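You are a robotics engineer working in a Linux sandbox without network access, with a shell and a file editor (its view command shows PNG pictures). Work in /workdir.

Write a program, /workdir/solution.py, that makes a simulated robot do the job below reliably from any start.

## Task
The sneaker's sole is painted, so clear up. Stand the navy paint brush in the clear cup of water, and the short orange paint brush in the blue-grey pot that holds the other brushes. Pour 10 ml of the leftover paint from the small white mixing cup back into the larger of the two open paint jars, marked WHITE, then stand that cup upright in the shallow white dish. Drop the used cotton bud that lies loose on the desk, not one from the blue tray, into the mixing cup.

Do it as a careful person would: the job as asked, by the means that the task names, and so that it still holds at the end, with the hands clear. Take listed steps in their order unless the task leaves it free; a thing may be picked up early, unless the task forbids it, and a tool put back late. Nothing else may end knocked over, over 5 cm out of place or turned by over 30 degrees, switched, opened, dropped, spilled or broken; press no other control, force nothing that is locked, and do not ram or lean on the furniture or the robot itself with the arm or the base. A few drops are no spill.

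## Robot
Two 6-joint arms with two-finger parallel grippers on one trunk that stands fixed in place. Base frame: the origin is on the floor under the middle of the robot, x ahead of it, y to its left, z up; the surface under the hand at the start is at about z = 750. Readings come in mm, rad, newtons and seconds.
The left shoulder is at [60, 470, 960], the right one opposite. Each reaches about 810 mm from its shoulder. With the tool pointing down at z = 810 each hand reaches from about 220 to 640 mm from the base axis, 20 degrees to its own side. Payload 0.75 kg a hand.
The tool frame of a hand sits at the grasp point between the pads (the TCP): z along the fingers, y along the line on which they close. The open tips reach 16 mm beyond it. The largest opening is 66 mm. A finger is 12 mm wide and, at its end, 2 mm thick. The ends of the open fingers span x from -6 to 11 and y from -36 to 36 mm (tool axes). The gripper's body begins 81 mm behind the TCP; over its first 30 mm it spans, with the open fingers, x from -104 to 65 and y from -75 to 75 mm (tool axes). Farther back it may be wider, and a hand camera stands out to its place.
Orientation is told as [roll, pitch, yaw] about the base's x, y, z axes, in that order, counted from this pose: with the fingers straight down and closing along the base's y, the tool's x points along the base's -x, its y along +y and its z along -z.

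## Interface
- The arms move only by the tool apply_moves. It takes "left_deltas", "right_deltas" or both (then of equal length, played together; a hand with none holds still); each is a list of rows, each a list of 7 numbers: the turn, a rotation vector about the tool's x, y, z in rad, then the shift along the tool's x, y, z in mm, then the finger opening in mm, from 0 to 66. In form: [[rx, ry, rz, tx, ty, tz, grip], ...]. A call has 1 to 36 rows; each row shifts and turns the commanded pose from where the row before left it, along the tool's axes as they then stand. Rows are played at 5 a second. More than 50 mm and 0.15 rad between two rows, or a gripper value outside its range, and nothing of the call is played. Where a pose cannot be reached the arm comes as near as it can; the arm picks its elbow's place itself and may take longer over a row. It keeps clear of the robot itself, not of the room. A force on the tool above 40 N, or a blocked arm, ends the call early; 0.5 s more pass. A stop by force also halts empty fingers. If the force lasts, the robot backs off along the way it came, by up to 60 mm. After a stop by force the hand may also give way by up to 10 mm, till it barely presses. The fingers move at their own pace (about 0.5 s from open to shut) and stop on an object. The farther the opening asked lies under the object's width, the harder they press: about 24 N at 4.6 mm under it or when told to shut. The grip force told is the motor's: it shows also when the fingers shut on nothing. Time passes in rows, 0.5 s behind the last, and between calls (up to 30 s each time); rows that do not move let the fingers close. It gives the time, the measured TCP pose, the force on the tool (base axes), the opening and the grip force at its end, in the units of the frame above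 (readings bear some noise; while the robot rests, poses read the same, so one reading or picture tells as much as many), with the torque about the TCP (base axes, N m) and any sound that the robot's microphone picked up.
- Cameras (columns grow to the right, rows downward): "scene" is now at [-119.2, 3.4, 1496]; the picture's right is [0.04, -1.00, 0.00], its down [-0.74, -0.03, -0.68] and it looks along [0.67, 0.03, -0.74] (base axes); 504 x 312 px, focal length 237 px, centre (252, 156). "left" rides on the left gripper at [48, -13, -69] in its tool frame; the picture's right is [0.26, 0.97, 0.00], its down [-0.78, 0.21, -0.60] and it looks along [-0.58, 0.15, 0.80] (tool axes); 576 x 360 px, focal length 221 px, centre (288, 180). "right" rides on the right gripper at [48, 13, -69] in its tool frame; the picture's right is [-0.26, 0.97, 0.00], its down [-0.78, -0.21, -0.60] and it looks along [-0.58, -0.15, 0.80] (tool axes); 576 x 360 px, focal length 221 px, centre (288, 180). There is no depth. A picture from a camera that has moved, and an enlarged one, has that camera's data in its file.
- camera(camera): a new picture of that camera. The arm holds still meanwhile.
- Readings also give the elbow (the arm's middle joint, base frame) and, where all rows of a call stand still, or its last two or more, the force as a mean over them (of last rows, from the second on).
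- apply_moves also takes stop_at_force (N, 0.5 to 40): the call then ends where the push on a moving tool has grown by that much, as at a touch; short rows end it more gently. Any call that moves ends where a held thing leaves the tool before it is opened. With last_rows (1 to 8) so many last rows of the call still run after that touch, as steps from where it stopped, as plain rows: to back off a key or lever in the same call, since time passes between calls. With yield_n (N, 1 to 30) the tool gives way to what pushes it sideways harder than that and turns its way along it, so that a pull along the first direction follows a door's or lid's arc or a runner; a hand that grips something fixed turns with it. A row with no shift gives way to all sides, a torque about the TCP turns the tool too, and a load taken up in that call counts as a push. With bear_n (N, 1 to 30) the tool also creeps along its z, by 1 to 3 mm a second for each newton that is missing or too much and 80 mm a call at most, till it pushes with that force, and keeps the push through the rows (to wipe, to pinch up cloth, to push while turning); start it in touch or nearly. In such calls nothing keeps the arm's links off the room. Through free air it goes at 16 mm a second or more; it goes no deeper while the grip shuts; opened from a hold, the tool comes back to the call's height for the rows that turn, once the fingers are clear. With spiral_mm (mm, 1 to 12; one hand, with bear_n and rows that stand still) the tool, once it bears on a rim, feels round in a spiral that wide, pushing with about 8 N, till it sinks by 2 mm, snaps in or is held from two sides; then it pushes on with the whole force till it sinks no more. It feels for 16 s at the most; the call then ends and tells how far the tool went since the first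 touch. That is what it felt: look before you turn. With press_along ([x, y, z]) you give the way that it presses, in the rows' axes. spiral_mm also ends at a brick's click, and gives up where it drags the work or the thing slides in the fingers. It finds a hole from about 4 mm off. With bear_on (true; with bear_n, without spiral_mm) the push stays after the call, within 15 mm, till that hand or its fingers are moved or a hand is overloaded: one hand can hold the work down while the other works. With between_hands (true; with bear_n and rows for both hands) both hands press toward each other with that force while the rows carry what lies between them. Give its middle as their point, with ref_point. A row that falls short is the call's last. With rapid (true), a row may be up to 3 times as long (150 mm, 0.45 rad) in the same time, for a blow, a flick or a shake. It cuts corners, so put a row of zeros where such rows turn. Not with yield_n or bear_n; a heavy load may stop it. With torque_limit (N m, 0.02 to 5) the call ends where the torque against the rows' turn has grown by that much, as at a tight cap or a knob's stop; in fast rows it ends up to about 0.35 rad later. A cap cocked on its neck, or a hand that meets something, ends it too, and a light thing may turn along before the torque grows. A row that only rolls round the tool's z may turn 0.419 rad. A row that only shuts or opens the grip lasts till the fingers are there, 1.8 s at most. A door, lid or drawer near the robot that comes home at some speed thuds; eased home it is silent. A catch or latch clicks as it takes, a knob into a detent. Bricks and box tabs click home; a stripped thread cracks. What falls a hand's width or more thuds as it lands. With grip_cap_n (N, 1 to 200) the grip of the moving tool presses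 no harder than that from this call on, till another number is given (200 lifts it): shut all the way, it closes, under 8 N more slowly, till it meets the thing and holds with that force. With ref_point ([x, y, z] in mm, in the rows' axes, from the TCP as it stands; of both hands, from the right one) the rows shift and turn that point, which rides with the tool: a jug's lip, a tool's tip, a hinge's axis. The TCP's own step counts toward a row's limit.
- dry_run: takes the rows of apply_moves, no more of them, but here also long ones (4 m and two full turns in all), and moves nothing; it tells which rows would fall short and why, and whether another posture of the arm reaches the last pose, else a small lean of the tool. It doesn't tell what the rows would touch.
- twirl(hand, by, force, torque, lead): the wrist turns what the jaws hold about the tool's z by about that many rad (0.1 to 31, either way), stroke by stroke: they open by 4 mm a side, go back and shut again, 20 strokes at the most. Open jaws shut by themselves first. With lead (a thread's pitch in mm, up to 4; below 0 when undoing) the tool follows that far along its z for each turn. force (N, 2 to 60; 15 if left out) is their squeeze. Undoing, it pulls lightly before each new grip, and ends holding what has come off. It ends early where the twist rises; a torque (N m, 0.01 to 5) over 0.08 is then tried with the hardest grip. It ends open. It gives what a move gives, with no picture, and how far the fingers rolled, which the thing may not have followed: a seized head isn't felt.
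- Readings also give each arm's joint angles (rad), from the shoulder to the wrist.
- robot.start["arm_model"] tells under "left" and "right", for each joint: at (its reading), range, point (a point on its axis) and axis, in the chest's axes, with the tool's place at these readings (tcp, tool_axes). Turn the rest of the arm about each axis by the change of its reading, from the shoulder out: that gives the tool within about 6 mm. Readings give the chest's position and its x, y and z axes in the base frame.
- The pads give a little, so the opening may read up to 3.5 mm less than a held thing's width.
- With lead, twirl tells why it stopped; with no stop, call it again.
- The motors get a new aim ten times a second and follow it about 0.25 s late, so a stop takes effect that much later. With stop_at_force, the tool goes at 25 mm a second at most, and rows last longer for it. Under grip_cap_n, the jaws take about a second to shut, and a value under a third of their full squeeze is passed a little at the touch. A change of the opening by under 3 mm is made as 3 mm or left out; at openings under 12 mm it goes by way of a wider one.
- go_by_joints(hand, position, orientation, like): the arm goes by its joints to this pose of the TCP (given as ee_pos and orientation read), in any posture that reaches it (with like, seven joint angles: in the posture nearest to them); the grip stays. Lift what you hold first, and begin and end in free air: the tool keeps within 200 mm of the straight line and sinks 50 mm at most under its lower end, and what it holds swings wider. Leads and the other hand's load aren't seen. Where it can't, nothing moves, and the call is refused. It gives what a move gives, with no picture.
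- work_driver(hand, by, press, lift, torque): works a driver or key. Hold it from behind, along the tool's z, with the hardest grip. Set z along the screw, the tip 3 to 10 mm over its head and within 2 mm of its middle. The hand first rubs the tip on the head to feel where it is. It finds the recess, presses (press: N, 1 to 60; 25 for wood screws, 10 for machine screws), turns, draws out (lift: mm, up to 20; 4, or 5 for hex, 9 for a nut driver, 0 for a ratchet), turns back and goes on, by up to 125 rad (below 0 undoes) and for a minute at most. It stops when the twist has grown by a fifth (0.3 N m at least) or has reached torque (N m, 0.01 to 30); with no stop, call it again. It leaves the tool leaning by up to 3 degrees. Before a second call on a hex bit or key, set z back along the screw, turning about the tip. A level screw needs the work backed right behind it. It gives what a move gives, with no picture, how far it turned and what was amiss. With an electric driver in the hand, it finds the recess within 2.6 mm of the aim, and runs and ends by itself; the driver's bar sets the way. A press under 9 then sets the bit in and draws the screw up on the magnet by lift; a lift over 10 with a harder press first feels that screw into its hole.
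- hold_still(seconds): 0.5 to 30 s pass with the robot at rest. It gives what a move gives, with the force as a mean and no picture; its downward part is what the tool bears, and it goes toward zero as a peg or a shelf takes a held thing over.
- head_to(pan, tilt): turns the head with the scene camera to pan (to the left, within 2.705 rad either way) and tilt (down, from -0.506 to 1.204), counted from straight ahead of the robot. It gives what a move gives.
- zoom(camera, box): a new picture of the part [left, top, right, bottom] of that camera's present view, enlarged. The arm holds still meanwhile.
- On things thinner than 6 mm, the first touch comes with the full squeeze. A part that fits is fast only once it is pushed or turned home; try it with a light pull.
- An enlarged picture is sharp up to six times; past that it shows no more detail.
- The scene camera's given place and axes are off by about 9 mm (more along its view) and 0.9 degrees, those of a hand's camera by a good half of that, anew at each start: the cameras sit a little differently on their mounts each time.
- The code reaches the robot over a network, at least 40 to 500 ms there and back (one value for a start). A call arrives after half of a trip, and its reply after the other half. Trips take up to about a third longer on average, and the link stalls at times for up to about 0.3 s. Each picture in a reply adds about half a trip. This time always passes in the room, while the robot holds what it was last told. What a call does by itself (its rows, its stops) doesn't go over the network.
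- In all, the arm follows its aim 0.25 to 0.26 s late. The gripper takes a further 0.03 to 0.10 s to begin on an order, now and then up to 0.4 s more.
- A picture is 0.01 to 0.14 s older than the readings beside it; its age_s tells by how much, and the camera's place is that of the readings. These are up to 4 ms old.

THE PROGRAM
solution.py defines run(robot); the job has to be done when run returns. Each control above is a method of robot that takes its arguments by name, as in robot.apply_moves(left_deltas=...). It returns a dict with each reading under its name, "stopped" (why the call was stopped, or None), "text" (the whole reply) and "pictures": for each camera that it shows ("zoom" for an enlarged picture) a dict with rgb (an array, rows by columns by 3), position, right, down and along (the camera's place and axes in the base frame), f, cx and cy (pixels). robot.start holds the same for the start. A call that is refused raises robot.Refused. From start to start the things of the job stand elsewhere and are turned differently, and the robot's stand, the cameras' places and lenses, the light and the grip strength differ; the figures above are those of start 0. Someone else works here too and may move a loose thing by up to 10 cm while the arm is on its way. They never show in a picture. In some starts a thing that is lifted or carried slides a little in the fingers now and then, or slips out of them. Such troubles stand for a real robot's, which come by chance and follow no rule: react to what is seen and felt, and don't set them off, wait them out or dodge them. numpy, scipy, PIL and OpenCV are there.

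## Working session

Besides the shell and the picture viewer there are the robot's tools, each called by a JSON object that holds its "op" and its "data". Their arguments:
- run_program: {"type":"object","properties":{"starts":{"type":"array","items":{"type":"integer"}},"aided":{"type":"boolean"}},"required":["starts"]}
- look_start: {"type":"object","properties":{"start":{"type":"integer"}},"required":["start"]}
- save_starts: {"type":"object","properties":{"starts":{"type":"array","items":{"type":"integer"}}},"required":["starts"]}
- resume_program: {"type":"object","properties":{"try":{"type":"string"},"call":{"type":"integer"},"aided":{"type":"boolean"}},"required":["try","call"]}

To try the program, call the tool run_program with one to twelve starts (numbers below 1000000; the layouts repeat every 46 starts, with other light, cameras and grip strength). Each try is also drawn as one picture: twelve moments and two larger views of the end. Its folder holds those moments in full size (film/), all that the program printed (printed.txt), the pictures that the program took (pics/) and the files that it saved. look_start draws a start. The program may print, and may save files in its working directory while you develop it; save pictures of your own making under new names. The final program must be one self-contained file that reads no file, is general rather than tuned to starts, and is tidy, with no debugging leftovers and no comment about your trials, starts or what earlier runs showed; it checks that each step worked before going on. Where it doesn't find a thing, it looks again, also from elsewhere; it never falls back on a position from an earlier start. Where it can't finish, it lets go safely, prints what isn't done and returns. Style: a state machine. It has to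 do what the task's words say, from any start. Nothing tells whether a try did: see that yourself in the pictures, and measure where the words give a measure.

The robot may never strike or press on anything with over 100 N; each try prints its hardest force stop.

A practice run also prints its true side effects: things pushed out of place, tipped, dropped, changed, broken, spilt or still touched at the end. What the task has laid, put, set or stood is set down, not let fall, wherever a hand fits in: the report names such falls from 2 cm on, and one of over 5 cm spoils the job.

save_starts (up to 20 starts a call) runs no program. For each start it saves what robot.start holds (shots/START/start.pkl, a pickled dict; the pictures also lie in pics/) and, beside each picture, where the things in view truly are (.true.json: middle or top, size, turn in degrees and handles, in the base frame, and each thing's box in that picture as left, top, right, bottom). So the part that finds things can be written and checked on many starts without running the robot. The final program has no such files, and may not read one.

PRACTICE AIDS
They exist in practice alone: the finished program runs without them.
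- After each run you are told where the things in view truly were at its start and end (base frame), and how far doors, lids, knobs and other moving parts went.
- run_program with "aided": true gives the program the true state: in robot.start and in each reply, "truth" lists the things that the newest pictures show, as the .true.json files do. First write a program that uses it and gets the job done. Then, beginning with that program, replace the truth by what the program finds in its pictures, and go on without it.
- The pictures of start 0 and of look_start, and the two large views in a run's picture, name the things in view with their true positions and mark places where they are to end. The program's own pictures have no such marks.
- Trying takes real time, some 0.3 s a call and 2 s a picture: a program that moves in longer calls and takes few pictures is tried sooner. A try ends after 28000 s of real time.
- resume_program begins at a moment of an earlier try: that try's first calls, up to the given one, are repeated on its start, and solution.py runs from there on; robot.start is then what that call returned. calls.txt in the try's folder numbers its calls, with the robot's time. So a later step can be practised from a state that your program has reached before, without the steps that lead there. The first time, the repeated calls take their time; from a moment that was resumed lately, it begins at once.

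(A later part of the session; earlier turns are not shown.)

```bash
cd /workdir && cat src/h_job.py
```

```text
# ---------------------------------------------------------------------------- the job

DOSE = 10.0              # ml
ML_PER_MM = 1.18         # of paint in the mixing cup
TRIES = 6                # mishaps after which a chore is given up


class Job:
    """The state machine: each state is a method that gives the next one."""

    def __init__(self, robot):
        self.robot, self.rig = robot, Rig(robot)
        self.planner = Planner(self.rig)
        self.chores, self.undone = list(CHORES), []
        self.on_desk = [CUP, JAR, DISH, GLASS, POT, *CAPS, NAVY, ORANGE]   # what the head looks for
        self.overview = None
        self.hints = {}              # thing: where it was last, if it has been looked for at all
        self.grasp, self.relaying = None, False
        self.way_out = None          # a hand and the pose by which it leaves a tight place
        self.cup_level = self.jar_level = None   # of the paint before any is poured
        self.pours, self.poured = 0, False
        self.mishaps = self.relays = 0

    def run(self):
        state = self.wake
        while state:
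            try:
                state = state()
            except (Trouble, self.robot.Refused) as trouble:
                print(f"trouble: {trouble}")
                self.mishaps += 1
                state = self.recover if self.mishaps < 2 * TRIES else None
        for words in self.undone + [chore.words for chore in self.chores]:
            print(f"not done: {words}")

    @property
    def survey(self):
        return self.rig.survey

    @property
    def chore(self):
        return self.chores[0]

    # -------- finding things

    def wake(self):
        for hand, arm in self.rig.arms.items():
            arm.go_afresh(PARKED[hand])
        self.robot.head_to(pan=0, tilt=0.95)
        self.rig.wide = View(self.robot.camera(camera="scene")["pictures"]["scene"])
        return self.look_over

    def look_over(self):
        """With the arms out of the way, the head finds whatever is not where it was."""
        rig, survey = self.rig, self.survey
        for hand in SIDE:
            rig.park(hand)
        shot, view = rig.head_view(WORK_AREA)
        lost = [thing for thing in self.on_desk if thing not in survey.marks
                or not trace(view, thing, lying_at(survey.state(thing)), 3.0).clear]
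        for thing in lost:
            self.forget(thing)
        for thing in lost:
            self.locate(view, thing, find(view, thing, WORK_AREA))
        survey.absorb(shot, [view], lost)
        rig.clutter = clutter_columns(view)
        for thing in survey.marks:
            if isinstance(thing, Round):
                apart = np.linalg.norm(rig.clutter[:, :2] - survey.state(thing)[:2], axis=1)
                rig.clutter = rig.clutter[apart > thing.girth + 12]
        if POT in lost:
            rig.standing[POT] = ANY_BRUSHES
        self.overview = view
        return self.choose

    def forget(self, thing):
        if thing in self.survey.marks:
            self.hints[thing] = [self.survey.state(thing)[:2]]
            del self.survey.marks[thing]

    def locate(self, view, thing, candidates):
        """Marks a thing at the first of these places that shows it clearly and that no other thing takes."""
        others = [(self.survey.spot(other), other.girth) for other in self.survey.marks if isinstance(other, Round)]
        for score, state in candidates:
            free = all(np.linalg.norm(state[:2] - spot[:2]) > girth for spot, girth in others)
            if free and (thing is not BUD or score > 0.7) and trace(view, thing, lying_at(state), 3.0).clear:
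                self.survey.mark(thing, state)
                return True
        return False

    def calibrate(self, hand):
        spots = sorted((self.survey.spot(thing, 30) for thing in self.survey.marks),
                       key=lambda spot: np.linalg.norm(spot[:2] - [380, 150 * SIDE[hand]]))
        if len(spots) < 4:
            raise Trouble("the head makes out too little on the desk")
        self.rig.calibrate(hand, np.mean(spots[:4], 0))
        return self.choose

    def search(self, thing):
        """Looks for a thing with the hands' cameras: closely where it is suspected, else all over the desk."""
        rig = self.rig
        hints = self.hints.setdefault(thing, []) + [state[:2] for _, state in find(self.overview, thing, WORK_AREA)[:4]]
        sweep = sorted(np.column_stack(combinations((280, 420, 560), range(-450, 451, 150))),
                       key=lambda middle: np.linalg.norm(middle - (self.hints[thing] or [WORK_AREA.middle])[0]))
        while hints or sweep:
            middle, half, distance = (hints.pop(0), 70, 180) if hints else (sweep.pop(0), 115, 260)
            spot, area = np.r_[middle, DESK], Area(middle, (half, half))
            hand = nearer_hand(spot)
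            rig.arms[hand].grip = OPEN
            try:
                pose = rig.viewpoint(hand, spot, (0, 50, -50)[self.mishaps % 3] * DEG, -10 * DEG, distance)
            except Trouble:
                continue
            rig.travel(hand, pose)
            view = rig.look(hand, detail=area.corners(0))[-1 if thing is BUD else 0]
            candidates = find(view, thing, area)
            if self.locate(view, thing, candidates):
                return self.choose
            if half > 100 and thing is BUD:
                hints += [state[:2] for _, state in candidates[:1]]
        if thing is BUD and self.chore.thing is not BUD:
            return self.choose
        self.mishaps += TRIES // 3 + 1
        raise Trouble(f"the {thing.name} is nowhere to be seen")

    def sticks_in(self, hand, vessel, thing, end):
        """Looks into a vessel, from several sides if need be; gives balls round the sticks of this kind in it."""
        rig = self.rig
        rig.arms[hand].grip = OPEN
        for turn, tilt in ((0, 0), (60, -15), (-60, -15), (30, 15)):
            spot = self.survey.spot(vessel, vessel.height)
            rig.travel(hand, rig.viewpoint(hand, spot, turn * DEG, tilt * DEG, 100 + 1.3 * vessel.height))
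            whole, close = rig.close_up(hand, vessel, 2.2)
            desk = whole.desk_colour(Area(spot, (150, 150)))
            found = [balls for clarity, balls in leaning_sticks(self.survey.around(vessel, close), desk, vessel, thing, end)
                     if clarity > 0.45]
            if found:
                return np.vstack(found)
        return NO_LOAD

    def inspect_pot(self):
        self.rig.standing[POT] = self.sticks_in(nearer_hand(self.survey.spot(POT)), POT, OTHER_BRUSH, -1)
        return self.choose

    # -------- choosing and picking up

    def choose(self):
        rig = self.rig
        if not self.chores:
            return None
        if self.mishaps >= TRIES:
            return self.lay_down if rig.held else self.give_up
        for hand in SIDE:
            if hand not in self.survey.tips:
                return partial(self.calibrate, hand)
        chore = self.chore
        pouring = chore.thing is CUP and not self.poured
        for thing in [chore.vessel] + [JAR] * pouring + [chore.thing] * (not rig.held):
            if thing not in self.survey.marks:
                return self.lay_down if rig.held else partial(self.search, thing)
        if POT in self.survey.marks and rig.standing[POT] is ANY_BRUSHES:
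            if not rig.held:
                return self.inspect_pot
            if chore.vessel is POT:
                return self.lay_down
        if rig.held:
            return self.delivery()
        if BUD not in self.hints:
            return partial(self.search, BUD)
        if pouring and self.cup_level is None:
            return self.gauge
        cost, self.grasp = min((self.planner.grasp(hand, chore, True, pouring) for hand in SIDE), key=lambda plan: plan[0])
        self.relaying = False
        if cost > 14 + 10 * self.relays:
            least, grasp = min((self.planner.grasp(hand, chore, False, False) for hand in SIDE), key=lambda plan: plan[0])
            if cost - least > 10 and self.relays < 2:
                self.grasp, self.relaying = grasp, True
        if self.grasp is None:
            raise Trouble(f"no hand can take the {chore.thing.name} where it has to go")
        return self.pick

    def delivery(self):
        if self.relaying:
            return self.lay_down
        if isinstance(self.chore.thing, Stick):
            return self.insert
        return self.stand_cup if self.poured else self.pour

    def pick(self):
        rig, thing, grasp = self.rig, self.chore.thing, self.grasp
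        hand, arm = grasp.hand, rig.arms[grasp.hand]

        def taking(height):
            return shifted(lying_at(self.survey.state(thing)) @ grasp.tool, height * UP)

        arm.grip = OPEN
        rig.travel(hand, taking(APPROACH), within=3)
        rig.look(hand, thing)
        self.way_out = hand, taking(APPROACH + 15)
        arm.set_grip(opening_for(thing))
        rig.slide(hand, taking(22), within=2.5)
        if isinstance(thing, Stick):
            rig.slide(hand, taking(5), 6, within=3)
            arm.press_and_shut()
        else:
            rig.slide(hand, taking(1), 6, within=2.5)
            arm.set_grip(0, grip_cap_n=10)
        rig.held[hand] = thing, grasp.hold
        self.forget(thing)
        if thing in self.on_desk:
            self.on_desk.remove(thing)
        self.leave()
        self.check_hold(rig.picture(hand)[1])
        return self.delivery()

    def leave(self):
        if self.way_out:
            (hand, pose), self.way_out = self.way_out, None
            self.rig.slide(hand, pose, 9)

    def check_hold(self, view, head=None):
        """Makes sure that the thing is in the hand, and finds how it sits there; tells how far its foot has shifted.

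        For a stick that takes the head's picture as well.
        """
        rig, hand = self.rig, self.grasp.hand
        (thing, hold), width = rig.held[hand], rig.arms[hand].width
        views = [view.posed(self.survey.mount(hand))]
        views[0].clear = np.ones_like(view.clear)
        if thing is not CUP:
            rig.mask_fingers(hand, views[0], width)
        if head:
            views.append(head.posed(np.linalg.inv(rig.tool(hand)) @ head.pose))
        clarity, found = fit_hold(views, thing, hold)
        if not (width > 40 if thing is CUP else width > 1 or clarity > 0.4):
            self.let_go(OPEN)
            raise Trouble(f"the {thing.name} is not in the hand")
        foot = np.zeros(3) if thing is CUP else thing.axis(self.grasp.end * thing.length / 2)
        shift = np.linalg.norm(place(found, foot) - place(hold, foot))
        watched = head and views[1].sees(place(found, thing.outline()[0])).mean() > 0.4
        if clarity < 0.4 or not (thing is CUP or watched and shift > 7):
            return 0.0
        rig.held[hand] = thing, found
        return shift

    def let_go(self, opening):
        """Opens the fingers; the thing counts as lying on the desk till it is seen in its vessel."""
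        hand = self.grasp.hand
        thing = self.rig.held.pop(hand)[0]
        if thing is not BUD:
            self.on_desk.append(thing)
        self.rig.arms[hand].set_grip(opening)

    # -------- delivering sticks

    def watch(self, vessel, thing):
        """The head's picture of a vessel and of the stick over it; the vessel must not be gone."""
        spot = self.survey.spot(vessel)
        view = self.rig.head_view(Area(spot, (60, 60)), vessel.height + 0.7 * thing.length)[1]
        seen = trace(view, vessel, lying_at(self.survey.state(vessel)), 5.0)
        if seen.shown > 0.4 and seen.quality < 0.55:
            raise Trouble(f"the {vessel.name} does not show where it was")
        return view

    def insert(self):
        rig, chore, hand = self.rig, self.chore, self.grasp.hand
        for _ in range(4):
            hold = rig.held[hand][1]
            poses = self.planner.insertion(hand, chore, hold, self.grasp.end)[1]
            if poses is None:
                return self.lay_down
            over, low = poses
            rig.travel(hand, over, within=4)
            if not self.check_hold(rig.look(hand)[0], self.watch(chore.vessel, chore.thing)):
                break
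        else:
            raise Trouble(f"the {chore.thing.name} keeps shifting in the fingers")
        self.way_out = hand, over
        rig.slide(hand, low, 8, within=4)
        self.watch(chore.vessel, chore.thing)
        self.let_go(AJAR + 8)
        rig.arms[hand].rest(1.0)
        self.way_out = hand, shifted(low, -55 * low[:3, 2])
        self.leave()
        if chore.thing is NAVY:
            top = heading(bearing(-(low @ hold)[:3, 0]))
            rig.standing[GLASS] = rod(5 * UP - 23 * top, 171 * UP + 87 * top, 12)
        return self.verify_stick

    def verify_stick(self):
        rig, chore = self.rig, self.chore
        found = self.sticks_in(self.grasp.hand, chore.vessel, chore.thing, self.grasp.end)
        if not len(found):
            raise Trouble(f"the {chore.thing.name} does not show in the {chore.vessel.name}")
        rig.standing[chore.vessel] = np.vstack([found, rig.standing[POT]]) if chore.vessel is POT else found
        return self.next_chore

    # -------- pouring

    def gauge(self):
        """Measures the paint in the cup from three sides."""
        rig, views = self.rig, []
        hand = nearer_hand(self.survey.spot(CUP))
        rig.arms[hand].grip = OPEN
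        for turn in (-55, 0, 55):
            rig.travel(hand, rig.viewpoint(hand, self.survey.spot(CUP, 35), turn * DEG, 18 * DEG, 140))
            views.append(self.survey.around(CUP, rig.close_up(hand, CUP)[1]))
        clarity, level = paint_height(views, CUP)
        if clarity < 0.2:
            raise Trouble("the paint's edge in the mixing cup does not show")
        self.cup_level = level
        return self.choose

    def approach(self, vessel, plan):
        """Brings the cup to where its hand sees the vessel over the lip; gives the direction, that pose and the view."""
        rig, hand = self.rig, self.grasp.hand
        way = plan(hand, rig.held[hand][1])[1]
        if way is None:
            raise Trouble(f"the cup cannot be brought to the {vessel.name}")
        yaw, ready = way
        rig.travel(hand, upright(ready) @ np.linalg.inv(rig.held[hand][1]))
        self.way_out = hand, rig.tool(hand)
        self.check_hold(rig.picture(hand)[1])
        self.carry([ready], 12, 4)
        return yaw, ready, self.look_past_cup(vessel)

    def look_past_cup(self, vessel):
        whole, close = self.rig.close_up(self.grasp.hand, vessel, 4.0)
        self.check_hold(whole)
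        return self.survey.around(vessel, close)

    def carry(self, cups, step, within=None, slack=0.25 * DEG):
        """Moves the held cup through these poses."""
        rig, hand = self.rig, self.grasp.hand
        tools = [rig.tool(hand), *(np.array(cups) @ np.linalg.inv(rig.held[hand][1]))]
        path = [q for start, end in itertools.pairwise(tools) for q in rig.straight(hand, start, end)]
        rig.arms[hand].follow(paced(hand, path, step), slack)
        if within:
            rig.arms[hand].settle(path[-1], within)

    def cup_tilt(self):
        hand = self.grasp.hand
        return np.arccos((self.rig.tool(hand) @ self.rig.held[hand][1])[2, 2])

    def pour(self):
        """Tips the cup over the jar to the tilt at which just the rest stays in it; doing so again does no harm."""
        rig, hand, wanted = self.rig, self.grasp.hand, dosing_tilt(self.cup_level)
        yaw, ready, view = self.approach(JAR, self.planner.pour)
        if self.jar_level is None:
            self.jar_level = paint_height([view], JAR)[1]
        arc = partial(tipped, JAR, self.survey.spot(JAR), yaw)
        tilts = np.linspace(READY, wanted - 1.5 * DEG, 9)
        self.carry([arc(tilt) for tilt in tilts[:3]], 12, 3)
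        self.check_hold(rig.picture(hand)[1])
        self.carry([arc(tilt) for tilt in tilts[3:]], 10)
        for _ in range(3):
            self.check_hold(rig.picture(hand)[1])
            if self.cup_tilt() > wanted - 0.7 * DEG:
                break
            self.carry([arc(wanted)], 10, slack=0.6 * DEG)
        rig.arms[hand].rest(5)
        self.carry([*map(arc, tilts[-2::-1]), ready], 14, 4)
        self.pours += 1
        risen = paint_height([self.look_past_cup(JAR)], JAR)[1] - self.jar_level
        self.leave()
        if risen < 3 and self.pours < 2:
            return self.pour
        self.poured, self.mishaps = True, 0
        return self.stand_cup

    def stand_cup(self):
        rig, hand = self.rig, self.grasp.hand
        yaw = self.approach(DISH, self.planner.setting)[0]
        spot = self.survey.spot(DISH)
        self.carry([frame(rot_z(yaw), spot + 50 * UP)], 12, 3)
        self.way_out = hand, rig.tool(hand)
        self.check_hold(rig.picture(hand)[1])
        self.carry([frame(rot_z(yaw), spot + 20 * UP)], 8, 2)
        self.carry([frame(rot_z(yaw), spot + (DISH.bore[0][0] - 0.5) * UP)], 4)
        self.let_go(60)
        rig.slide(hand, shifted(rig.tool(hand), 12 * UP), 6)
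        rig.arms[hand].grip = OPEN
        self.survey.mark(CUP_IN_DISH, self.survey.state(DISH))
        self.way_out = hand, shifted(rig.tool(hand), 45 * UP)
        self.leave()
        return self.verify_cup

    def verify_cup(self):
        """Sees, from several sides if need be, that the cup stands in the dish and that the dose has left it."""
        rig, hand, survey = self.rig, self.grasp.hand, self.survey
        spot, floor = survey.spot(DISH), DISH.bore[0][0]
        for turn in (0, 60, -60):
            rig.travel(hand, rig.viewpoint(hand, spot + 40 * UP, turn * DEG, 3 * DEG, 150))
            view = rig.look(hand, detail=spot + hull(CUP_IN_DISH) * [1.3, 1.3, 1.1])[1]
            cup = trace(view, CUP_IN_DISH, lying_at(survey.state(DISH)), 8.0)
            level = paint_height([survey.around(CUP_IN_DISH, view)], CUP_IN_DISH)[1] - floor
            view.hide(survey.spot(CUP_IN_DISH, floor) + hull(CUP), 1)
            if cup.clear and trace(view, DISH, lying_at(survey.state(DISH)), 5.0).clear:
                break
        else:
            del survey.marks[CUP_IN_DISH]
            raise Trouble("the cup does not show in the dish")
        dose = ML_PER_MM * (self.cup_level - level)
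        if abs(dose - DOSE) > 0.3 * DOSE:
            self.undone.append(f"pour {DOSE:.0f} ml of paint back; about {dose:.0f} ml seem to have left the cup")
        del survey.marks[DISH]
        self.on_desk[self.on_desk.index(DISH)] = CUP_IN_DISH
        return self.next_chore

    # -------- going on

    def lay_down(self):
        """Lays the thing on a free place of the desk, from where it is easier to take."""
        rig, hand = self.rig, self.grasp.hand
        thing, hold = rig.held[hand]
        state = self.planner.laying(hand, self.chore, hold, self.grasp.end)[1]
        if state is None:
            raise Trouble(f"there is no place to lay the {thing.name} down")
        low = lying_at(state) @ np.linalg.inv(hold)
        rig.travel(hand, shifted(low, APPROACH * UP), within=4)
        rig.look(hand)
        self.way_out = hand, shifted(low, (APPROACH + 15) * UP)
        rig.slide(hand, shifted(low, 12 * UP), 8, within=3)
        rig.slide(hand, shifted(low, (thing is not CUP) * 2 * UP), 4)
        self.let_go(opening_for(thing))
        self.survey.mark(thing, state)
        self.relays += 1
        self.leave()
        return self.look_over

    def next_chore(self):
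        thing = self.chores.pop(0).thing
        if thing in self.on_desk and thing not in self.survey.marks:
            self.on_desk.remove(thing)
        self.rig.shunned.clear()
        self.mishaps = self.relays = 0
        return self.look_over

    def give_up(self):
        self.undone.append(self.chore.words)
        return self.next_chore

    def recover(self):
        """Gets clear, sees whether the thing is still in the hand, and takes stock of the desk."""
        rig = self.rig
        rig.shunned += [rig.tool(hand) for hand in SIDE if not rig.is_parked(hand)]
        self.leave()
        for hand in list(rig.held):
            self.check_hold(rig.picture(hand)[1])
        if self.chores and self.chore.thing is BUD:
            self.forget(BUD)
        return self.look_over


def dosing_tilt(level):
    """The tilt at which the dose has run out of a cup that was filled to this height."""
    return (76 + 3.1 * (21.3 - level)) * DEG


def nearer_hand(spot):
    return "left" if spot[1] > 0 else "right"


def run(robot):
    Job(robot).run()
```

```bash
cd /workdir && cat src/e_rig.py src/f_plan.py
```

```text
# ---------------------------------------------------------------------------- seeing and moving among the things

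PARKED = {hand: frame(tool_axes(0), [300, 470 * side, 1050]) for hand, side in SIDE.items()}
NO_LOAD = np.zeros((0, 4))
PLATFORM = np.array([[182 - 1e5, 0, 1e5, 0, 832]])   # the slab that the arms stand on, as a huge cylinder


def hand_balls(hand, opening):
    """Balls (x, y, z, radius) that cover a gripper in its tool frame; the first four are the fingers' ends."""
    half, side = opening / 2, SIDE[hand]
    fingers = [(2, way * (half + y), z, r) for y, z, r in ((1, 11, 6), (3, 0, 8), (7, -17, 13), (12, -40, 19),
                                                           (14, -65, 22)) for way in (1, -1)]
    body = [(0, 57, -92, 26), (0, -57, -92, 26), (0, 20, -103, 33), (0, -20, -103, 33), (50, -13 * side, -78, 19),
            (38, -13 * side, -102, 22), (-86, 0, -116, 34), (-50, 0, -118, 27), (0, 0, -135, 42), (0, 0, -170, 38)]
    return np.array(fingers + body, float)


def rod(start, end, radius):
    """A row of balls."""
    points = np.linspace(start, end, int(np.linalg.norm(np.subtract(end, start)) / 14) + 2)
    return np.column_stack([points, np.full(len(points), radius)])


ANY_BRUSHES = np.vstack([rod(30 * way + 100 * UP, 72 * way + 170 * UP, 12) for way in heading(COMPASS[::2])])


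def body(thing, pose):
    """Balls that cover a stick or the mixing cup."""
    if isinstance(thing, Stick):
        return rod(*place(pose, thing.axis([-thing.length / 2, thing.length / 2])), 4)
    return rod(*place(pose, [22 * UP, 30 * UP]), thing.girth)


def hull(thing):
    """Corners of a convex body round a thing, in its own frame."""
    if isinstance(thing, Stick):
        return thing.axis([-thing.length / 2, thing.length / 2]).repeat(2, 0) + np.outer([1, -1, 1, -1], [0, thing.thick / 2, 0])
    return np.vstack([thing.girth * heading(COMPASS) + thing.height * UP, 0.8 * thing.girth * heading(COMPASS)])


def clutter_columns(view):
    """Upright cylinders (x, y, radius, foot, top) wherever the picture allows for something that stands."""
    tint = cv2.GaussianBlur(view.log, (0, 0), 1.5) - view.desk_colour(WORK_AREA)
    cloth = tint[..., 2] - tint[..., 1] > 0.35
    solid = ((np.ptp(tint, axis=2) > 0.3) | (tint.max(2) < -0.85)) & ~cloth
    solid = cv2.morphologyEx(solid.astype(np.uint8), cv2.MORPH_CLOSE, np.ones((3, 3)))
    solid = cv2.morphologyEx(solid, cv2.MORPH_OPEN, cv2.getStructuringElement(cv2.MORPH_ELLIPSE, (15, 15)))
    heights = np.arange(8, 110, 10)
    grids = [Grid([492, 0], DESK + height, (253, 640), 12) for height in heights]
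    filled = np.array([view.flatten(solid, grid)[0] > 0 for grid in grids])
    counts = np.maximum(np.cumprod(filled, 0).sum(0), (np.cumprod(filled[2:], 0).sum(0) + 2) * filled[2] * filled[3])
    rows, columns = np.nonzero(counts)
    return np.column_stack([grids[0].point(rows, columns)[:, :2], np.full((len(rows), 2), [8, DESK]),
                            DESK + heights[counts[rows, columns] - 1] + 2])


class Rig:
    """The robot, with what it knows of its own errors and of the desk."""

    def __init__(self, robot):
        self.robot = robot
        self.arms = {hand: Arm(robot, hand) for hand in SIDE}
        self.survey = Survey()
        self.clutter = np.zeros((0, 5))
        self.standing = {POT: ANY_BRUSHES}   # vessel: balls round what stands in it, from its foot
        self.held = {}                       # hand: a thing and its pose in the tool frame
        self.shunned = []                    # tool poses at which something went wrong
        self.wide = None

    # -------- where things are

    def tool(self, hand):
        return forward(hand, self.arms[hand].q + self.survey.offsets(hand))

    def joints(self, hand, pose):
        """The readings at which the tool truly has this pose."""
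        return inverse(hand, pose) - self.survey.offsets(hand)

    def load(self, hand):
        return body(*self.held[hand]) if hand in self.held else NO_LOAD

    def holds_cup(self, hand):
        return hand in self.held and self.held[hand][0] is CUP

    def obstacles(self, ignore=()):
        """Upright cylinders round everything on the desk."""
        parts = [PLATFORM, self.clutter]
        for thing in self.survey.marks:
            if thing in ignore:
                continue
            spot = self.survey.spot(thing)
            if isinstance(thing, Round):
                parts.append([[*spot[:2], thing.girth, DESK, DESK + thing.height]])
                balls = self.standing.get(thing, NO_LOAD) + np.r_[spot, 0]
            else:
                balls = body(thing, lying_at(self.survey.state(thing)))
            parts.append(np.column_stack([balls[:, [0, 1, 3]], balls[:, 2] - balls[:, 3], balls[:, 2] + balls[:, 3]]))
        return np.vstack(parts)

    def balls(self, hand, q, opening):
        """Balls round the hand and the forearm at these readings."""
        tool, _, points = chain(hand, q + self.survey.offsets(hand))
        own = hand_balls(hand, opening)
        forearm = np.column_stack([np.linspace(points[3], points[2], 5), np.full(5, 42)])
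        return tool, np.vstack([np.column_stack([place(tool, own[:, :3]), own[:, 3]]), forearm])

    def clearance(self, hand, q, obstacles, opening=None, load=NO_LOAD):
        """Least distance of the arm and its load from the obstacles and, but for the fingers, from the desk."""
        tool, balls = self.balls(hand, q, self.arms[hand].grip if opening is None else opening)
        above_desk = (balls[10:, 2] - balls[10:, 3]).min() - DESK
        balls = np.vstack([balls, np.column_stack([place(tool, load[:, :3]), load[:, 3]])])
        return min(above_desk, distance_to(balls, obstacles))

    def crowding(self, hand, path, obstacles, opening, load=NO_LOAD):
        """A cost for how near the arm comes to the obstacles; infinite if too near."""
        least = np.inf
        for q in path:
            least = min(least, self.clearance(hand, q, obstacles, opening, load))
            if least < 3:
                return np.inf
        return 5 * max(0, 1 - least / 28) ** 2

    def easiest(self, hand, costs, poses, surcharge):
        """Cost and index of the best of some options, each a row of tool poses; (inf, None) if none will do.

        To an option's own cost come those for nearing the joints' ends or a shunned pose, and
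        `surcharge(index, joints)`.
        """
        paths = self.joints(hand, poses)
        room = joint_room(paths).min(1)
        costs = costs + 2 * np.clip(1 - room / 0.35, 0, 1) ** 2
        for pose in self.shunned:
            apart = np.linalg.norm(poses[..., :3, :] - pose[:3], axis=-2) @ [1.5, 1.5, 1.5, 1 / 100]
            costs += 5 * np.clip(1 - apart.min(1) / 2, 0, 1)
        costs[(room < 0.02) | (np.abs(np.diff(paths, axis=1)).max((1, 2), initial=0) > 1.5)] = np.inf
        best, patience = (np.inf, None), 200
        for index in np.argsort(costs):
            if costs[index] >= best[0] or patience == 0:
                break
            total = costs[index] + surcharge(index, paths[index])
            patience -= best[1] is not None
            if total < best[0]:
                best = (total, index)
        return best

    # -------- moving

    def straight(self, hand, start, end):
        distance, angle = gap(start, end)
        shares = np.linspace(0, 1, int(max(distance / 15, angle / 0.08)) + 2)
        return [self.joints(hand, pose) for pose in between(start, end, shares)]

    def swing(self, hand, start, end, level):
        """Joint paths between two poses; a `level` one only turns the tool about the vertical."""
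        first, last = self.joints(hand, start), self.joints(hand, end)
        shares = np.linspace(0, 1, int(np.abs(last - first).max() / 0.07) + 2)
        if not level:
            return [[first + share * (last - first) for share in shares]]
        turn = rotvec(end[:3, :3] @ start[:3, :3].T)[2]
        paths = []
        for yaw in (turn, turn - 2 * np.pi * np.sign(turn)):
            shares = np.linspace(0, 1, int(max(abs(yaw) / 0.08, gap(start, end)[0] / 15)) + 2)
            unturned = between(start, frame(rot_z(-yaw) @ end[:3, :3], end[:3, 3]), shares)
            paths.append([self.joints(hand, frame(rot_z(share * yaw) @ pose[:3, :3], pose[:3, 3]))
                          for share, pose in zip(shares, unturned)])
        return paths

    def raised(self, hand, pose, height):
        """The pose lifted to that height, and drawn toward the shoulder as far as the reach demands."""
        inward = unit((shoulder(hand) - pose[:3, 3]) * [1, 1, 0])
        for back in range(0, 240, 15):
            lifted = shifted(pose, UP * max(height - pose[2, 3], 0) + inward * back)
            if self.joints(hand, lifted)[2] > JOINT_LOW[2]:
                return lifted
        return pose

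    def route(self, hand, goal, level=False):
        """The lowest joint path to the goal that keeps well clear of everything."""
        start, obstacles, load = self.tool(hand), self.obstacles(), self.load(hand)

        def room(q):
            tool = forward(hand, q + self.survey.offsets(hand))
            lowest = min([place(tool, TIP * [0, 0, 1])[2], *(place(tool, load[:, :3])[:, 2] - load[:, 3])])
            return min(self.clearance(hand, q, obstacles, load=load), lowest - DESK)

        ends = [(pose, room(self.joints(hand, pose))) for pose in (start, goal)]
        least = min(0.0, *(joint_room(self.joints(hand, pose)) for pose, _ in ends)) - 0.05
        best = (-np.inf, None)
        for height in (0, 850, 890, 930, 970, 1010, 1060, 1120):
            up, over = (self.raised(hand, pose, height) if height else pose for pose in (start, goal))
            for middle in self.swing(hand, up, over, level):
                path = self.straight(hand, start, up)[:-1] + middle + self.straight(hand, over, goal)[1:]
                if joint_room(np.array(path)).min() < least or np.abs(np.diff(path, axis=0)).max() > 0.45:
                    continue
                spare = np.inf
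                for q in path:   # near a tight end the path may be as tight as that end
                    spot = forward(hand, q + self.survey.offsets(hand))[:3, 3]
                    wanted = min(30, *(there - 3 + 0.15 * np.linalg.norm(spot - pose[:3, 3]) for pose, there in ends))
                    spare = min(spare, room(q) - wanted)
                if spare >= 0:
                    return path
                best = max(best, (spare, path), key=lambda option: option[0])
        if best[0] < -12:
            raise Trouble(f"no clear way for the {hand} arm")
        return best[1]

    def travel(self, hand, goal, within=None):
        """Moves round what is in the way, with the other arm parked and a held cup kept upright."""
        self.park(next(other for other in SIDE if other != hand))
        self.drive(hand, goal, within)

    def drive(self, hand, goal, within=None):
        arm, level = self.arms[hand], self.holds_cup(hand)
        path = self.route(hand, goal, level)
        arm.follow(paced(hand, path, 16 if level else 32))
        if within:
            arm.settle(path[-1], within)

    def slide(self, hand, goal, step=12, within=None):
        """Moves in a straight line."""
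        arm, path = self.arms[hand], self.straight(hand, self.tool(hand), goal)
        arm.follow(paced(hand, path, step))
        if within:
            arm.settle(path[-1], within)

    def is_parked(self, hand):
        return gap(self.arms[hand].pose, PARKED[hand])[0] < 60

    def park(self, hand):
        if self.is_parked(hand):
            return
        goal = forward(hand, inverse(hand, PARKED[hand]) + self.survey.offsets(hand))
        if self.holds_cup(hand):
            self.drive(hand, frame(self.held[hand][1][:3, :3].T, goal[:3, 3]))
        else:
            self.drive(hand, goal)
            self.arms[hand].go_afresh(PARKED[hand])

    # -------- looking

    def enlarged(self, camera, view, points, most=6.0):
        """A new picture of the part of `view` that holds these points."""
        pixels, size = view.project(points)[0], np.array(view.rgb.shape[1::-1], float)
        half = size / 2 * np.clip((np.ptp(pixels, axis=0) / size).max(), 1 / most, 1)
        middle = np.clip((pixels.min(0) + pixels.max(0)) / 2, half, size - half)
        box = np.round(np.r_[middle - half, middle + half], 1).tolist()
        return View(self.robot.zoom(camera=camera, box=box)["pictures"]["zoom"])

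    def head_view(self, area, height=60):
        """The head's picture of an area up to that height, pieced together from enlarged ones."""
        wide = self.wide
        pixels, size = wide.project(area.corners(height))[0], np.array(wide.rgb.shape[1::-1])
        low, high = np.maximum(pixels.min(0), 0), np.minimum(pixels.max(0), size)
        tile = size / np.clip(round(900 / wide.f), 3, 5)
        counts = np.ceil((high - low) / tile - 0.1).clip(1).astype(int)
        origin = np.clip((low + high - counts * tile) / 2, 0, np.maximum(size - counts * tile, 0)).round()
        tiles = [[self.robot.zoom(camera="scene", box=np.r_[origin + tile * [i, j], origin + tile * [i + 1, j + 1]]
                                  .round(1).tolist())["pictures"]["zoom"] for i in range(counts[0])]
                 for j in range(counts[1])]
        view = View({**tiles[0][0], "rgb": np.vstack([np.hstack([tile["rgb"] for tile in row]) for row in tiles])})
        shot = self.survey.new_shot("head", view.pose)
        view.pose = self.survey.camera(shot)[0]
        for hand, arm in self.arms.items():
            for *middle, radius in self.balls(hand, arm.q, arm.grip)[1]:
                pixel, depth = view.project(middle)
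                cv2.circle(view.clear, pixel.clip(-2e4, 2e4).astype(int).tolist(), int(1.2 * view.f * radius / depth), 0, -1)
        return shot, view

    def hiding(self, hand, q, points):
        """The share of these points that the arm hides from the head."""
        balls, eye = self.balls(hand, q, 0)[1], self.wide.pose[:3, 3]
        return (np.linalg.norm(np.cross(unit(points - eye)[:, None], balls[:, :3] - eye), axis=2) < 1.2 * balls[:, 3]).any(1).mean()

    def picture(self, hand):
        """The arm's readings at rest and the picture of its camera."""
        self.arms[hand].rest()
        return self.arms[hand].q, View(self.robot.camera(camera=hand)["pictures"][hand])

    def mask_fingers(self, hand, view, opening):
        own = view.posed(self.survey.mount(hand))
        for side in (1, -1):
            own.hide(finger_corners(opening, side), 1.5)

    def look(self, hand, target=None, detail=None, most=3.0):
        """Looks with a hand's camera, also closer at the points `detail`; the `target` has to show clearly."""
        q, view = self.picture(hand)
        shot = self.survey.new_shot(hand, q)
        view.pose = self.survey.camera(shot)[0]
        views = [view] if detail is None else [view, self.enlarged(hand, view, detail, most)]
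        for view in views:
            self.mask_fingers(hand, view, self.arms[hand].width)
            if hand in self.held:
                thing, hold = self.held[hand]
                view.posed(self.survey.mount(hand)).hide(place(hold, hull(thing)), 2)
        seen = self.survey.absorb(shot, views, self.survey.landmarks(), 7.0, target)
        if target and not seen[target].clear:
            raise Trouble(f"the {target.name} does not show where it was")
        return views

    def close_up(self, hand, vessel, most=3.0):
        """Looks at a vessel; gives the whole picture and an enlarged one."""
        return self.look(hand, vessel, self.survey.spot(vessel) + hull(vessel) * [1.3, 1.3, 1.1], most)

    def viewpoint(self, hand, spot, turn, tilt, distance):
        """A free pose from which the camera has this spot just above the fingertips, as near as can be
        to the one asked for; `turn` counts from the arm's own direction."""
        turns, tilts, extras = combinations(np.arange(-120, 121, 15) * DEG, np.arange(-30, 46, 5) * DEG, range(0, 200, 15))
        sight = unit(np.array([-0.28, 0.075 * SIDE[hand], 1.0]))
        poses = frame(tool_axes(bearing(spot - shoulder(hand)) + turns, tilts), spot,
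                      camera_mount(hand)[:3, 3] + np.outer(distance + extras, sight))
        obstacles, load = self.obstacles(), self.load(hand)
        costs = np.abs(turns - turn) + 2 * np.abs(tilts - tilt) + extras / 60
        index = self.easiest(hand, costs, poses[:, None],
                             lambda _, path: 4 * self.crowding(hand, path, obstacles, OPEN, load))[1]
        if index is None:
            raise Trouble(f"the {hand} arm has no view of {spot.round()}")
        return poses[index]

    def calibrate(self, hand, spot):
        """Finds an arm's errors from pictures of the things round this spot."""
        pictures = []
        for views in (((0, 0, 300), (70, -15, 290), (0, -30, 280), (-70, -10, 290)), ((35, 10, 360), (-35, -20, 360))):
            for turn, tilt, distance in views:
                self.travel(hand, self.viewpoint(hand, spot, turn * DEG, tilt * DEG, distance))
                pictures.append(self.picture(hand))
            self.survey.take_tips(hand, [view for _, view in pictures])
            self.survey.solve()
            for _, view in pictures:
                self.mask_fingers(hand, view, OPEN)
            for first in range(len(pictures)):
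                trial, matches = copy.deepcopy(self.survey), []
                for count, (q, view) in enumerate(pictures[first:] + pictures[:first]):
                    shot = trial.new_shot(hand, q)
                    view.pose = trial.camera(shot)[0]
                    trial.align(shot, view, (9, 4, 2.5)[min(count, 2)] * DEG)
                    matches += [seen.clear for seen in trial.absorb(shot, [view], trial.landmarks()).values()
                                if seen.shown > 0.5]
                if sum(matches) >= max(9, 0.7 * len(matches)):
                    self.survey = trial
                    return
        raise Trouble(f"the {hand} camera's pictures do not fit the head's")


def distance_to(balls, cylinders):
    low, high = (balls[:, :2] - balls[:, 3:]).min(0) - 50, (balls[:, :2] + balls[:, 3:]).max(0) + 50
    near = cylinders[((cylinders[:, :2] + cylinders[:, 2:3] > low) & (cylinders[:, :2] - cylinders[:, 2:3] < high)).all(1)]
    if not len(near):
        return 50.0
    x, y, z, radius = balls.T[:, :, None]
    beside = np.hypot(x - near[:, 0], y - near[:, 1]) - near[:, 2]
    above = np.maximum(z - near[:, 4], near[:, 3] - z)
    outside = np.hypot(np.maximum(beside, 0), np.maximum(above, 0)) + np.minimum(np.maximum(beside, above), 0)
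    return min(50.0, (outside - radius).min())


# ---------------------------------------------------------------------------- planning

@dataclass(frozen=True)
class Chore:
    """A thing and the vessel that it goes into."""
    words: str
    thing: object
    vessel: Round
    ends: tuple = (1,)     # the end of a stick that may go down: 1 its head, -1 its tail
    grip: float = 0.0      # from that end to where the fingers take it
    hover: float = 0.0     # from that end to the vessel's floor as they let go
    lean: float = 0.0


CHORES = [
    Chore("stand the navy brush in the cup of water", NAVY, GLASS, (1,), 135, 4, 24 * DEG),
    Chore("stand the orange brush in the brush pot", ORANGE, POT, (-1,), 113, 7, 16 * DEG),
    Chore("pour 10 ml of paint back and stand the mixing cup in the dish", CUP, DISH),
    Chore("drop the cotton bud into the mixing cup", BUD, CUP_IN_DISH, (1, -1), 50, 14, 20 * DEG),
]
AJAR = 24.0        # the opening round a stick
APPROACH = 45.0    # the height above a grasp from which the thing gets a last look
READY = 35 * DEG   # a tilt of the cup at which no paint runs out


@dataclass
class Grasp:
    hand: str
    tool: np.ndarray    # where the fingers close, in the frame of the lying thing
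    hold: np.ndarray    # the thing's pose in the tool frame from then on
    end: int


def opening_for(thing):
    return AJAR if isinstance(thing, Stick) else OPEN


def stick_grasps(chore):
    """Costs, tool poses, holds and lower ends of the grasps with the fingertips on the desk.

    The fingers point to the stick's lower end or, turned `about`, away from it.  As they close they
    turn it by `skew`; `bank` tips the hand sideways.
    """
    skews = np.arange(-60, 61, 10) if chore.thing is BUD else np.array([-15, 0, 15])
    end, about, tilt, skew, bank = combinations(
        chore.ends, (0, np.pi), np.r_[-30:41:10, 45] * DEG, skews * DEG, np.arange(-20, 21, 10) * DEG)
    costs = np.abs(np.abs(tilt) / DEG - 20) / 40 + (skew / DEG / 35) ** 2 + (bank / DEG / 10) ** 2 + about / 6
    yaw = (end < 0) * np.pi + about
    spot = np.outer(end * (chore.thing.length / 2 - chore.grip), AHEAD)
    toe = np.outer(1.4 + 6.9 * np.sign(tilt), AHEAD) + TIP[2] * UP
    tools = frame(rot_z(yaw + skew) @ rot(np.outer(bank, AHEAD)) @ tool_axes(0, tilt), spot, toe)
    return costs, tools, np.linalg.inv(frame(tool_axes(yaw, tilt), spot, toe)), end


def cup_grasps():
    """The same for the cup, taken on both sides of its rim; in a hold its x is where the fingers point."""
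    tilt, yaw = combinations(np.array([28, 36, 44, 52]) * DEG, COMPASS)
    return (((tilt / DEG - 32) / 20) ** 2, frame(tool_axes(yaw, tilt), CUP.height * UP),
            np.linalg.inv(frame(tool_axes(0, tilt), CUP.height * UP)), np.ones(len(yaw), int))


def leaning(thing, end, foot, azimuth, lean, roll=0.0):
    """The pose(s) of a stick that stands on one end at `foot`, its top toward `azimuth`."""
    return frame(rot_z(azimuth) @ rot_y(lean) @ rot_z(roll) @ rot_y(end * np.pi / 2), foot,
                 thing.axis(end * thing.length / 2))


def tipped(vessel, spot, yaw, tilt, back=0.0):
    """The pose(s) of the cup with its lip just over a vessel, or `back` from it, tilted toward `yaw`."""
    above = np.clip(25 * np.tan(np.clip(85 * DEG - tilt, 0, 1.4)) + 8, 12, 56)
    lip = spot + np.multiply.outer(vessel.height + above, UP) - (3 + back) * heading(yaw)
    return frame(rot_z(yaw) @ rot_y(tilt), lip, [CUP.radius, 0, CUP.height])


def upright(cup):
    """The pose(s) of a tilted cup when set upright about its rim."""
    return frame(rot_z(bearing(cup[..., :3, 1]) - np.pi / 2), cup[..., :3, 3] + CUP.height * cup[..., :3, 2], CUP.height * UP)


class Planner:
    """Chooses grasps and the poses in which to deliver a thing; each choice comes with its cost."""

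    def __init__(self, rig):
        self.rig = rig

    def grasp(self, hand, chore, whole, pouring):
        """The easiest grasp; for the `whole` chore if so told, else just to pick the thing up."""
        rig, thing, onward = self.rig, chore.thing, {}
        costs, tools, holds, ends = stick_grasps(chore) if isinstance(thing, Stick) else cup_grasps()
        poses, obstacles = lying_at(rig.survey.state(thing)) @ tools, rig.obstacles([thing])

        def surcharge(index, path):
            cost = max(rig.crowding(hand, path[:1], obstacles, opening_for(thing)),
                       rig.crowding(hand, path[1:], obstacles, OPEN))
            key = tuple(ends[index] * holds[index, :3, 0].round(2) + 0.0)
            if whole and cost < np.inf and key not in onward:
                if isinstance(thing, Stick):
                    onward[key] = self.insertion(hand, chore, holds[index], ends[index])[0]
                else:
                    onward[key] = self.setting(hand, holds[index])[0] + (pouring and self.pour(hand, holds[index])[0])
            return cost + onward.get(key, 0)

        cost, index = rig.easiest(hand, costs, np.stack([poses, shifted(poses, APPROACH * UP)], 1), surcharge)
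        return cost, None if index is None else Grasp(hand, tools[index], holds[index], ends[index])

    def insertion(self, hand, chore, hold, end):
        """Tool poses with a stick's lower end just over the vessel, and just over its floor."""
        rig, vessel = self.rig, chore.vessel
        (floor, narrow), (rim, wide) = vessel.bore[0], vessel.bore[-1]
        spot, others = rig.survey.spot(vessel), rig.standing.get(vessel, NO_LOAD)
        azimuth, lean, aside = combinations(COMPASS, chore.lean + np.array([-12, -6, 0, 6]) * DEG,
                                            (0, -20, 20) if len(others) else (0,))
        slope = np.tan(lean)[:, None]
        rising = heading(azimuth) * slope + UP
        foot = floor * UP + aside[:, None] * heading(azimuth + np.pi / 2) \
            - heading(azimuth) * (slope * (rim - floor) - wide + narrow) / 2
        shaft = foot + np.linspace(0, 1.5 * (rim - floor), 16)[:, None, None] * rising
        free = (vessel.inner_radius(shaft[:11, :, 2]) - np.linalg.norm(shaft[:11, :, :2], axis=2)).min(0)
        for *middle, radius in others:
            free = np.minimum(free, np.linalg.norm(shaft - middle, axis=2).min(0) - radius)
        costs = np.where(free > 6, np.abs(lean - chore.lean) / (15 * DEG) + 3 * np.clip(1 - free / 14, 0, 1), np.inf)
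        for thing in (POT, CUP, JAR, BUD):   # the long handle is not to hang over later work
            if chore.thing is NAVY and thing in rig.survey.marks:
                apart = np.linalg.norm(rig.survey.spot(thing) - spot - 85 * heading(azimuth), axis=1)
                costs += 6 * np.clip(1 - apart / 200, 0, 1) ** 2
        way, roll = combinations(np.flatnonzero(costs < np.inf), COMPASS)
        low = leaning(chore.thing, end, spot + (foot + chore.hover * rising)[way], azimuth[way], lean[way], roll) \
            @ np.linalg.inv(hold)
        poses = np.stack([shifted(low, (rim + 25 - floor - chore.hover) * rising[way]), low], 1)
        obstacles, opening = rig.obstacles([chore.thing]), spot + vessel.outline()[0]

        lower_part = place(hold, chore.thing.axis(end * (chore.thing.length / 2 - np.linspace(0, 0.8 * chore.grip, 8))))

        def surcharge(index, path):
            watched = np.vstack([opening[::4], place(poses[index, 0], lower_part)])
            return rig.crowding(hand, path[::-1], obstacles, AJAR + 8) + 6 * rig.hiding(hand, path[0], watched)

        cost, index = rig.easiest(hand, costs[way] + 1.5 * (1 + low[:, 2, 2]), poses, surcharge)
        return cost, None if index is None else poses[index]

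    def facing(self, hand, hold, vessel, working):
        """How the cup gets to a vessel most easily: the direction, and the pose from which it has a last look.

        `working` holds the cup's poses at the vessel, each for all directions.
        """
        rig, spot = self.rig, self.rig.survey.spot(vessel)
        around, others = rig.obstacles([CUP, DISH] if vessel is DISH else [CUP]), rig.obstacles([CUP, vessel])
        way, higher = combinations(range(len(COMPASS)), (0.0, 30.0, 60.0))
        ready = tipped(vessel, spot + np.outer(higher, UP), COMPASS[way], READY, 42 + vessel.radius + 1.2 * higher[:, None])
        cups = np.stack([upright(ready), ready, *(poses[way] for poses in working)], 1)

        def surcharge(_, path):
            return max(rig.crowding(hand, path, around, 52), rig.crowding(hand, path, others, 52, body(CUP, hold)))

        cost, index = rig.easiest(hand, higher / 40, cups @ np.linalg.inv(hold), surcharge)
        return cost, None if index is None else (COMPASS[way[index]], ready[index])

    def pour(self, hand, hold):
        spot = self.rig.survey.spot(JAR)
        return self.facing(hand, hold, JAR, [tipped(JAR, spot, COMPASS, tilt) for tilt in (READY, 60 * DEG, 82 * DEG)])

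    def setting(self, hand, hold):
        spot = self.rig.survey.spot(DISH)
        return self.facing(hand, hold, DISH, [frame(rot_z(COMPASS), spot + up * UP) for up in (50, DISH.bore[0][0])])

    def laying(self, hand, chore, hold, end):
        """Where on the desk to lay a thing down, handy for the arm that is nearer to its vessel."""
        rig, thing = self.rig, chore.thing
        goal = rig.survey.spot(chore.vessel)
        base = min(map(shoulder, SIDE), key=lambda point: np.linalg.norm(point - goal))
        states = np.column_stack(combinations(np.arange(290, 450, 30), np.arange(-350, 351, 35), COMPASS))
        lying = lying_at(states)
        outward = (lying[:, :3, 3] - base) * [1, 1, 0]
        costs = 3 * (1 - end * (unit(outward) * lying[:, :3, 0]).sum(1)) * isinstance(thing, Stick) \
            + np.abs(np.linalg.norm(outward, axis=1) - 470) / 50
        obstacles, low = rig.obstacles([thing]), lying @ np.linalg.inv(hold)

        def surcharge(index, path):
            room = distance_to(body(thing, lying[index]), obstacles)
            return np.inf if room < 15 else (50 - room) / 8 + rig.crowding(hand, path, obstacles, opening_for(thing))

        cost, index = rig.easiest(hand, costs, np.stack([shifted(low, APPROACH * UP), low], 1), surcharge)
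        return cost, None if index is None else states[index]
```

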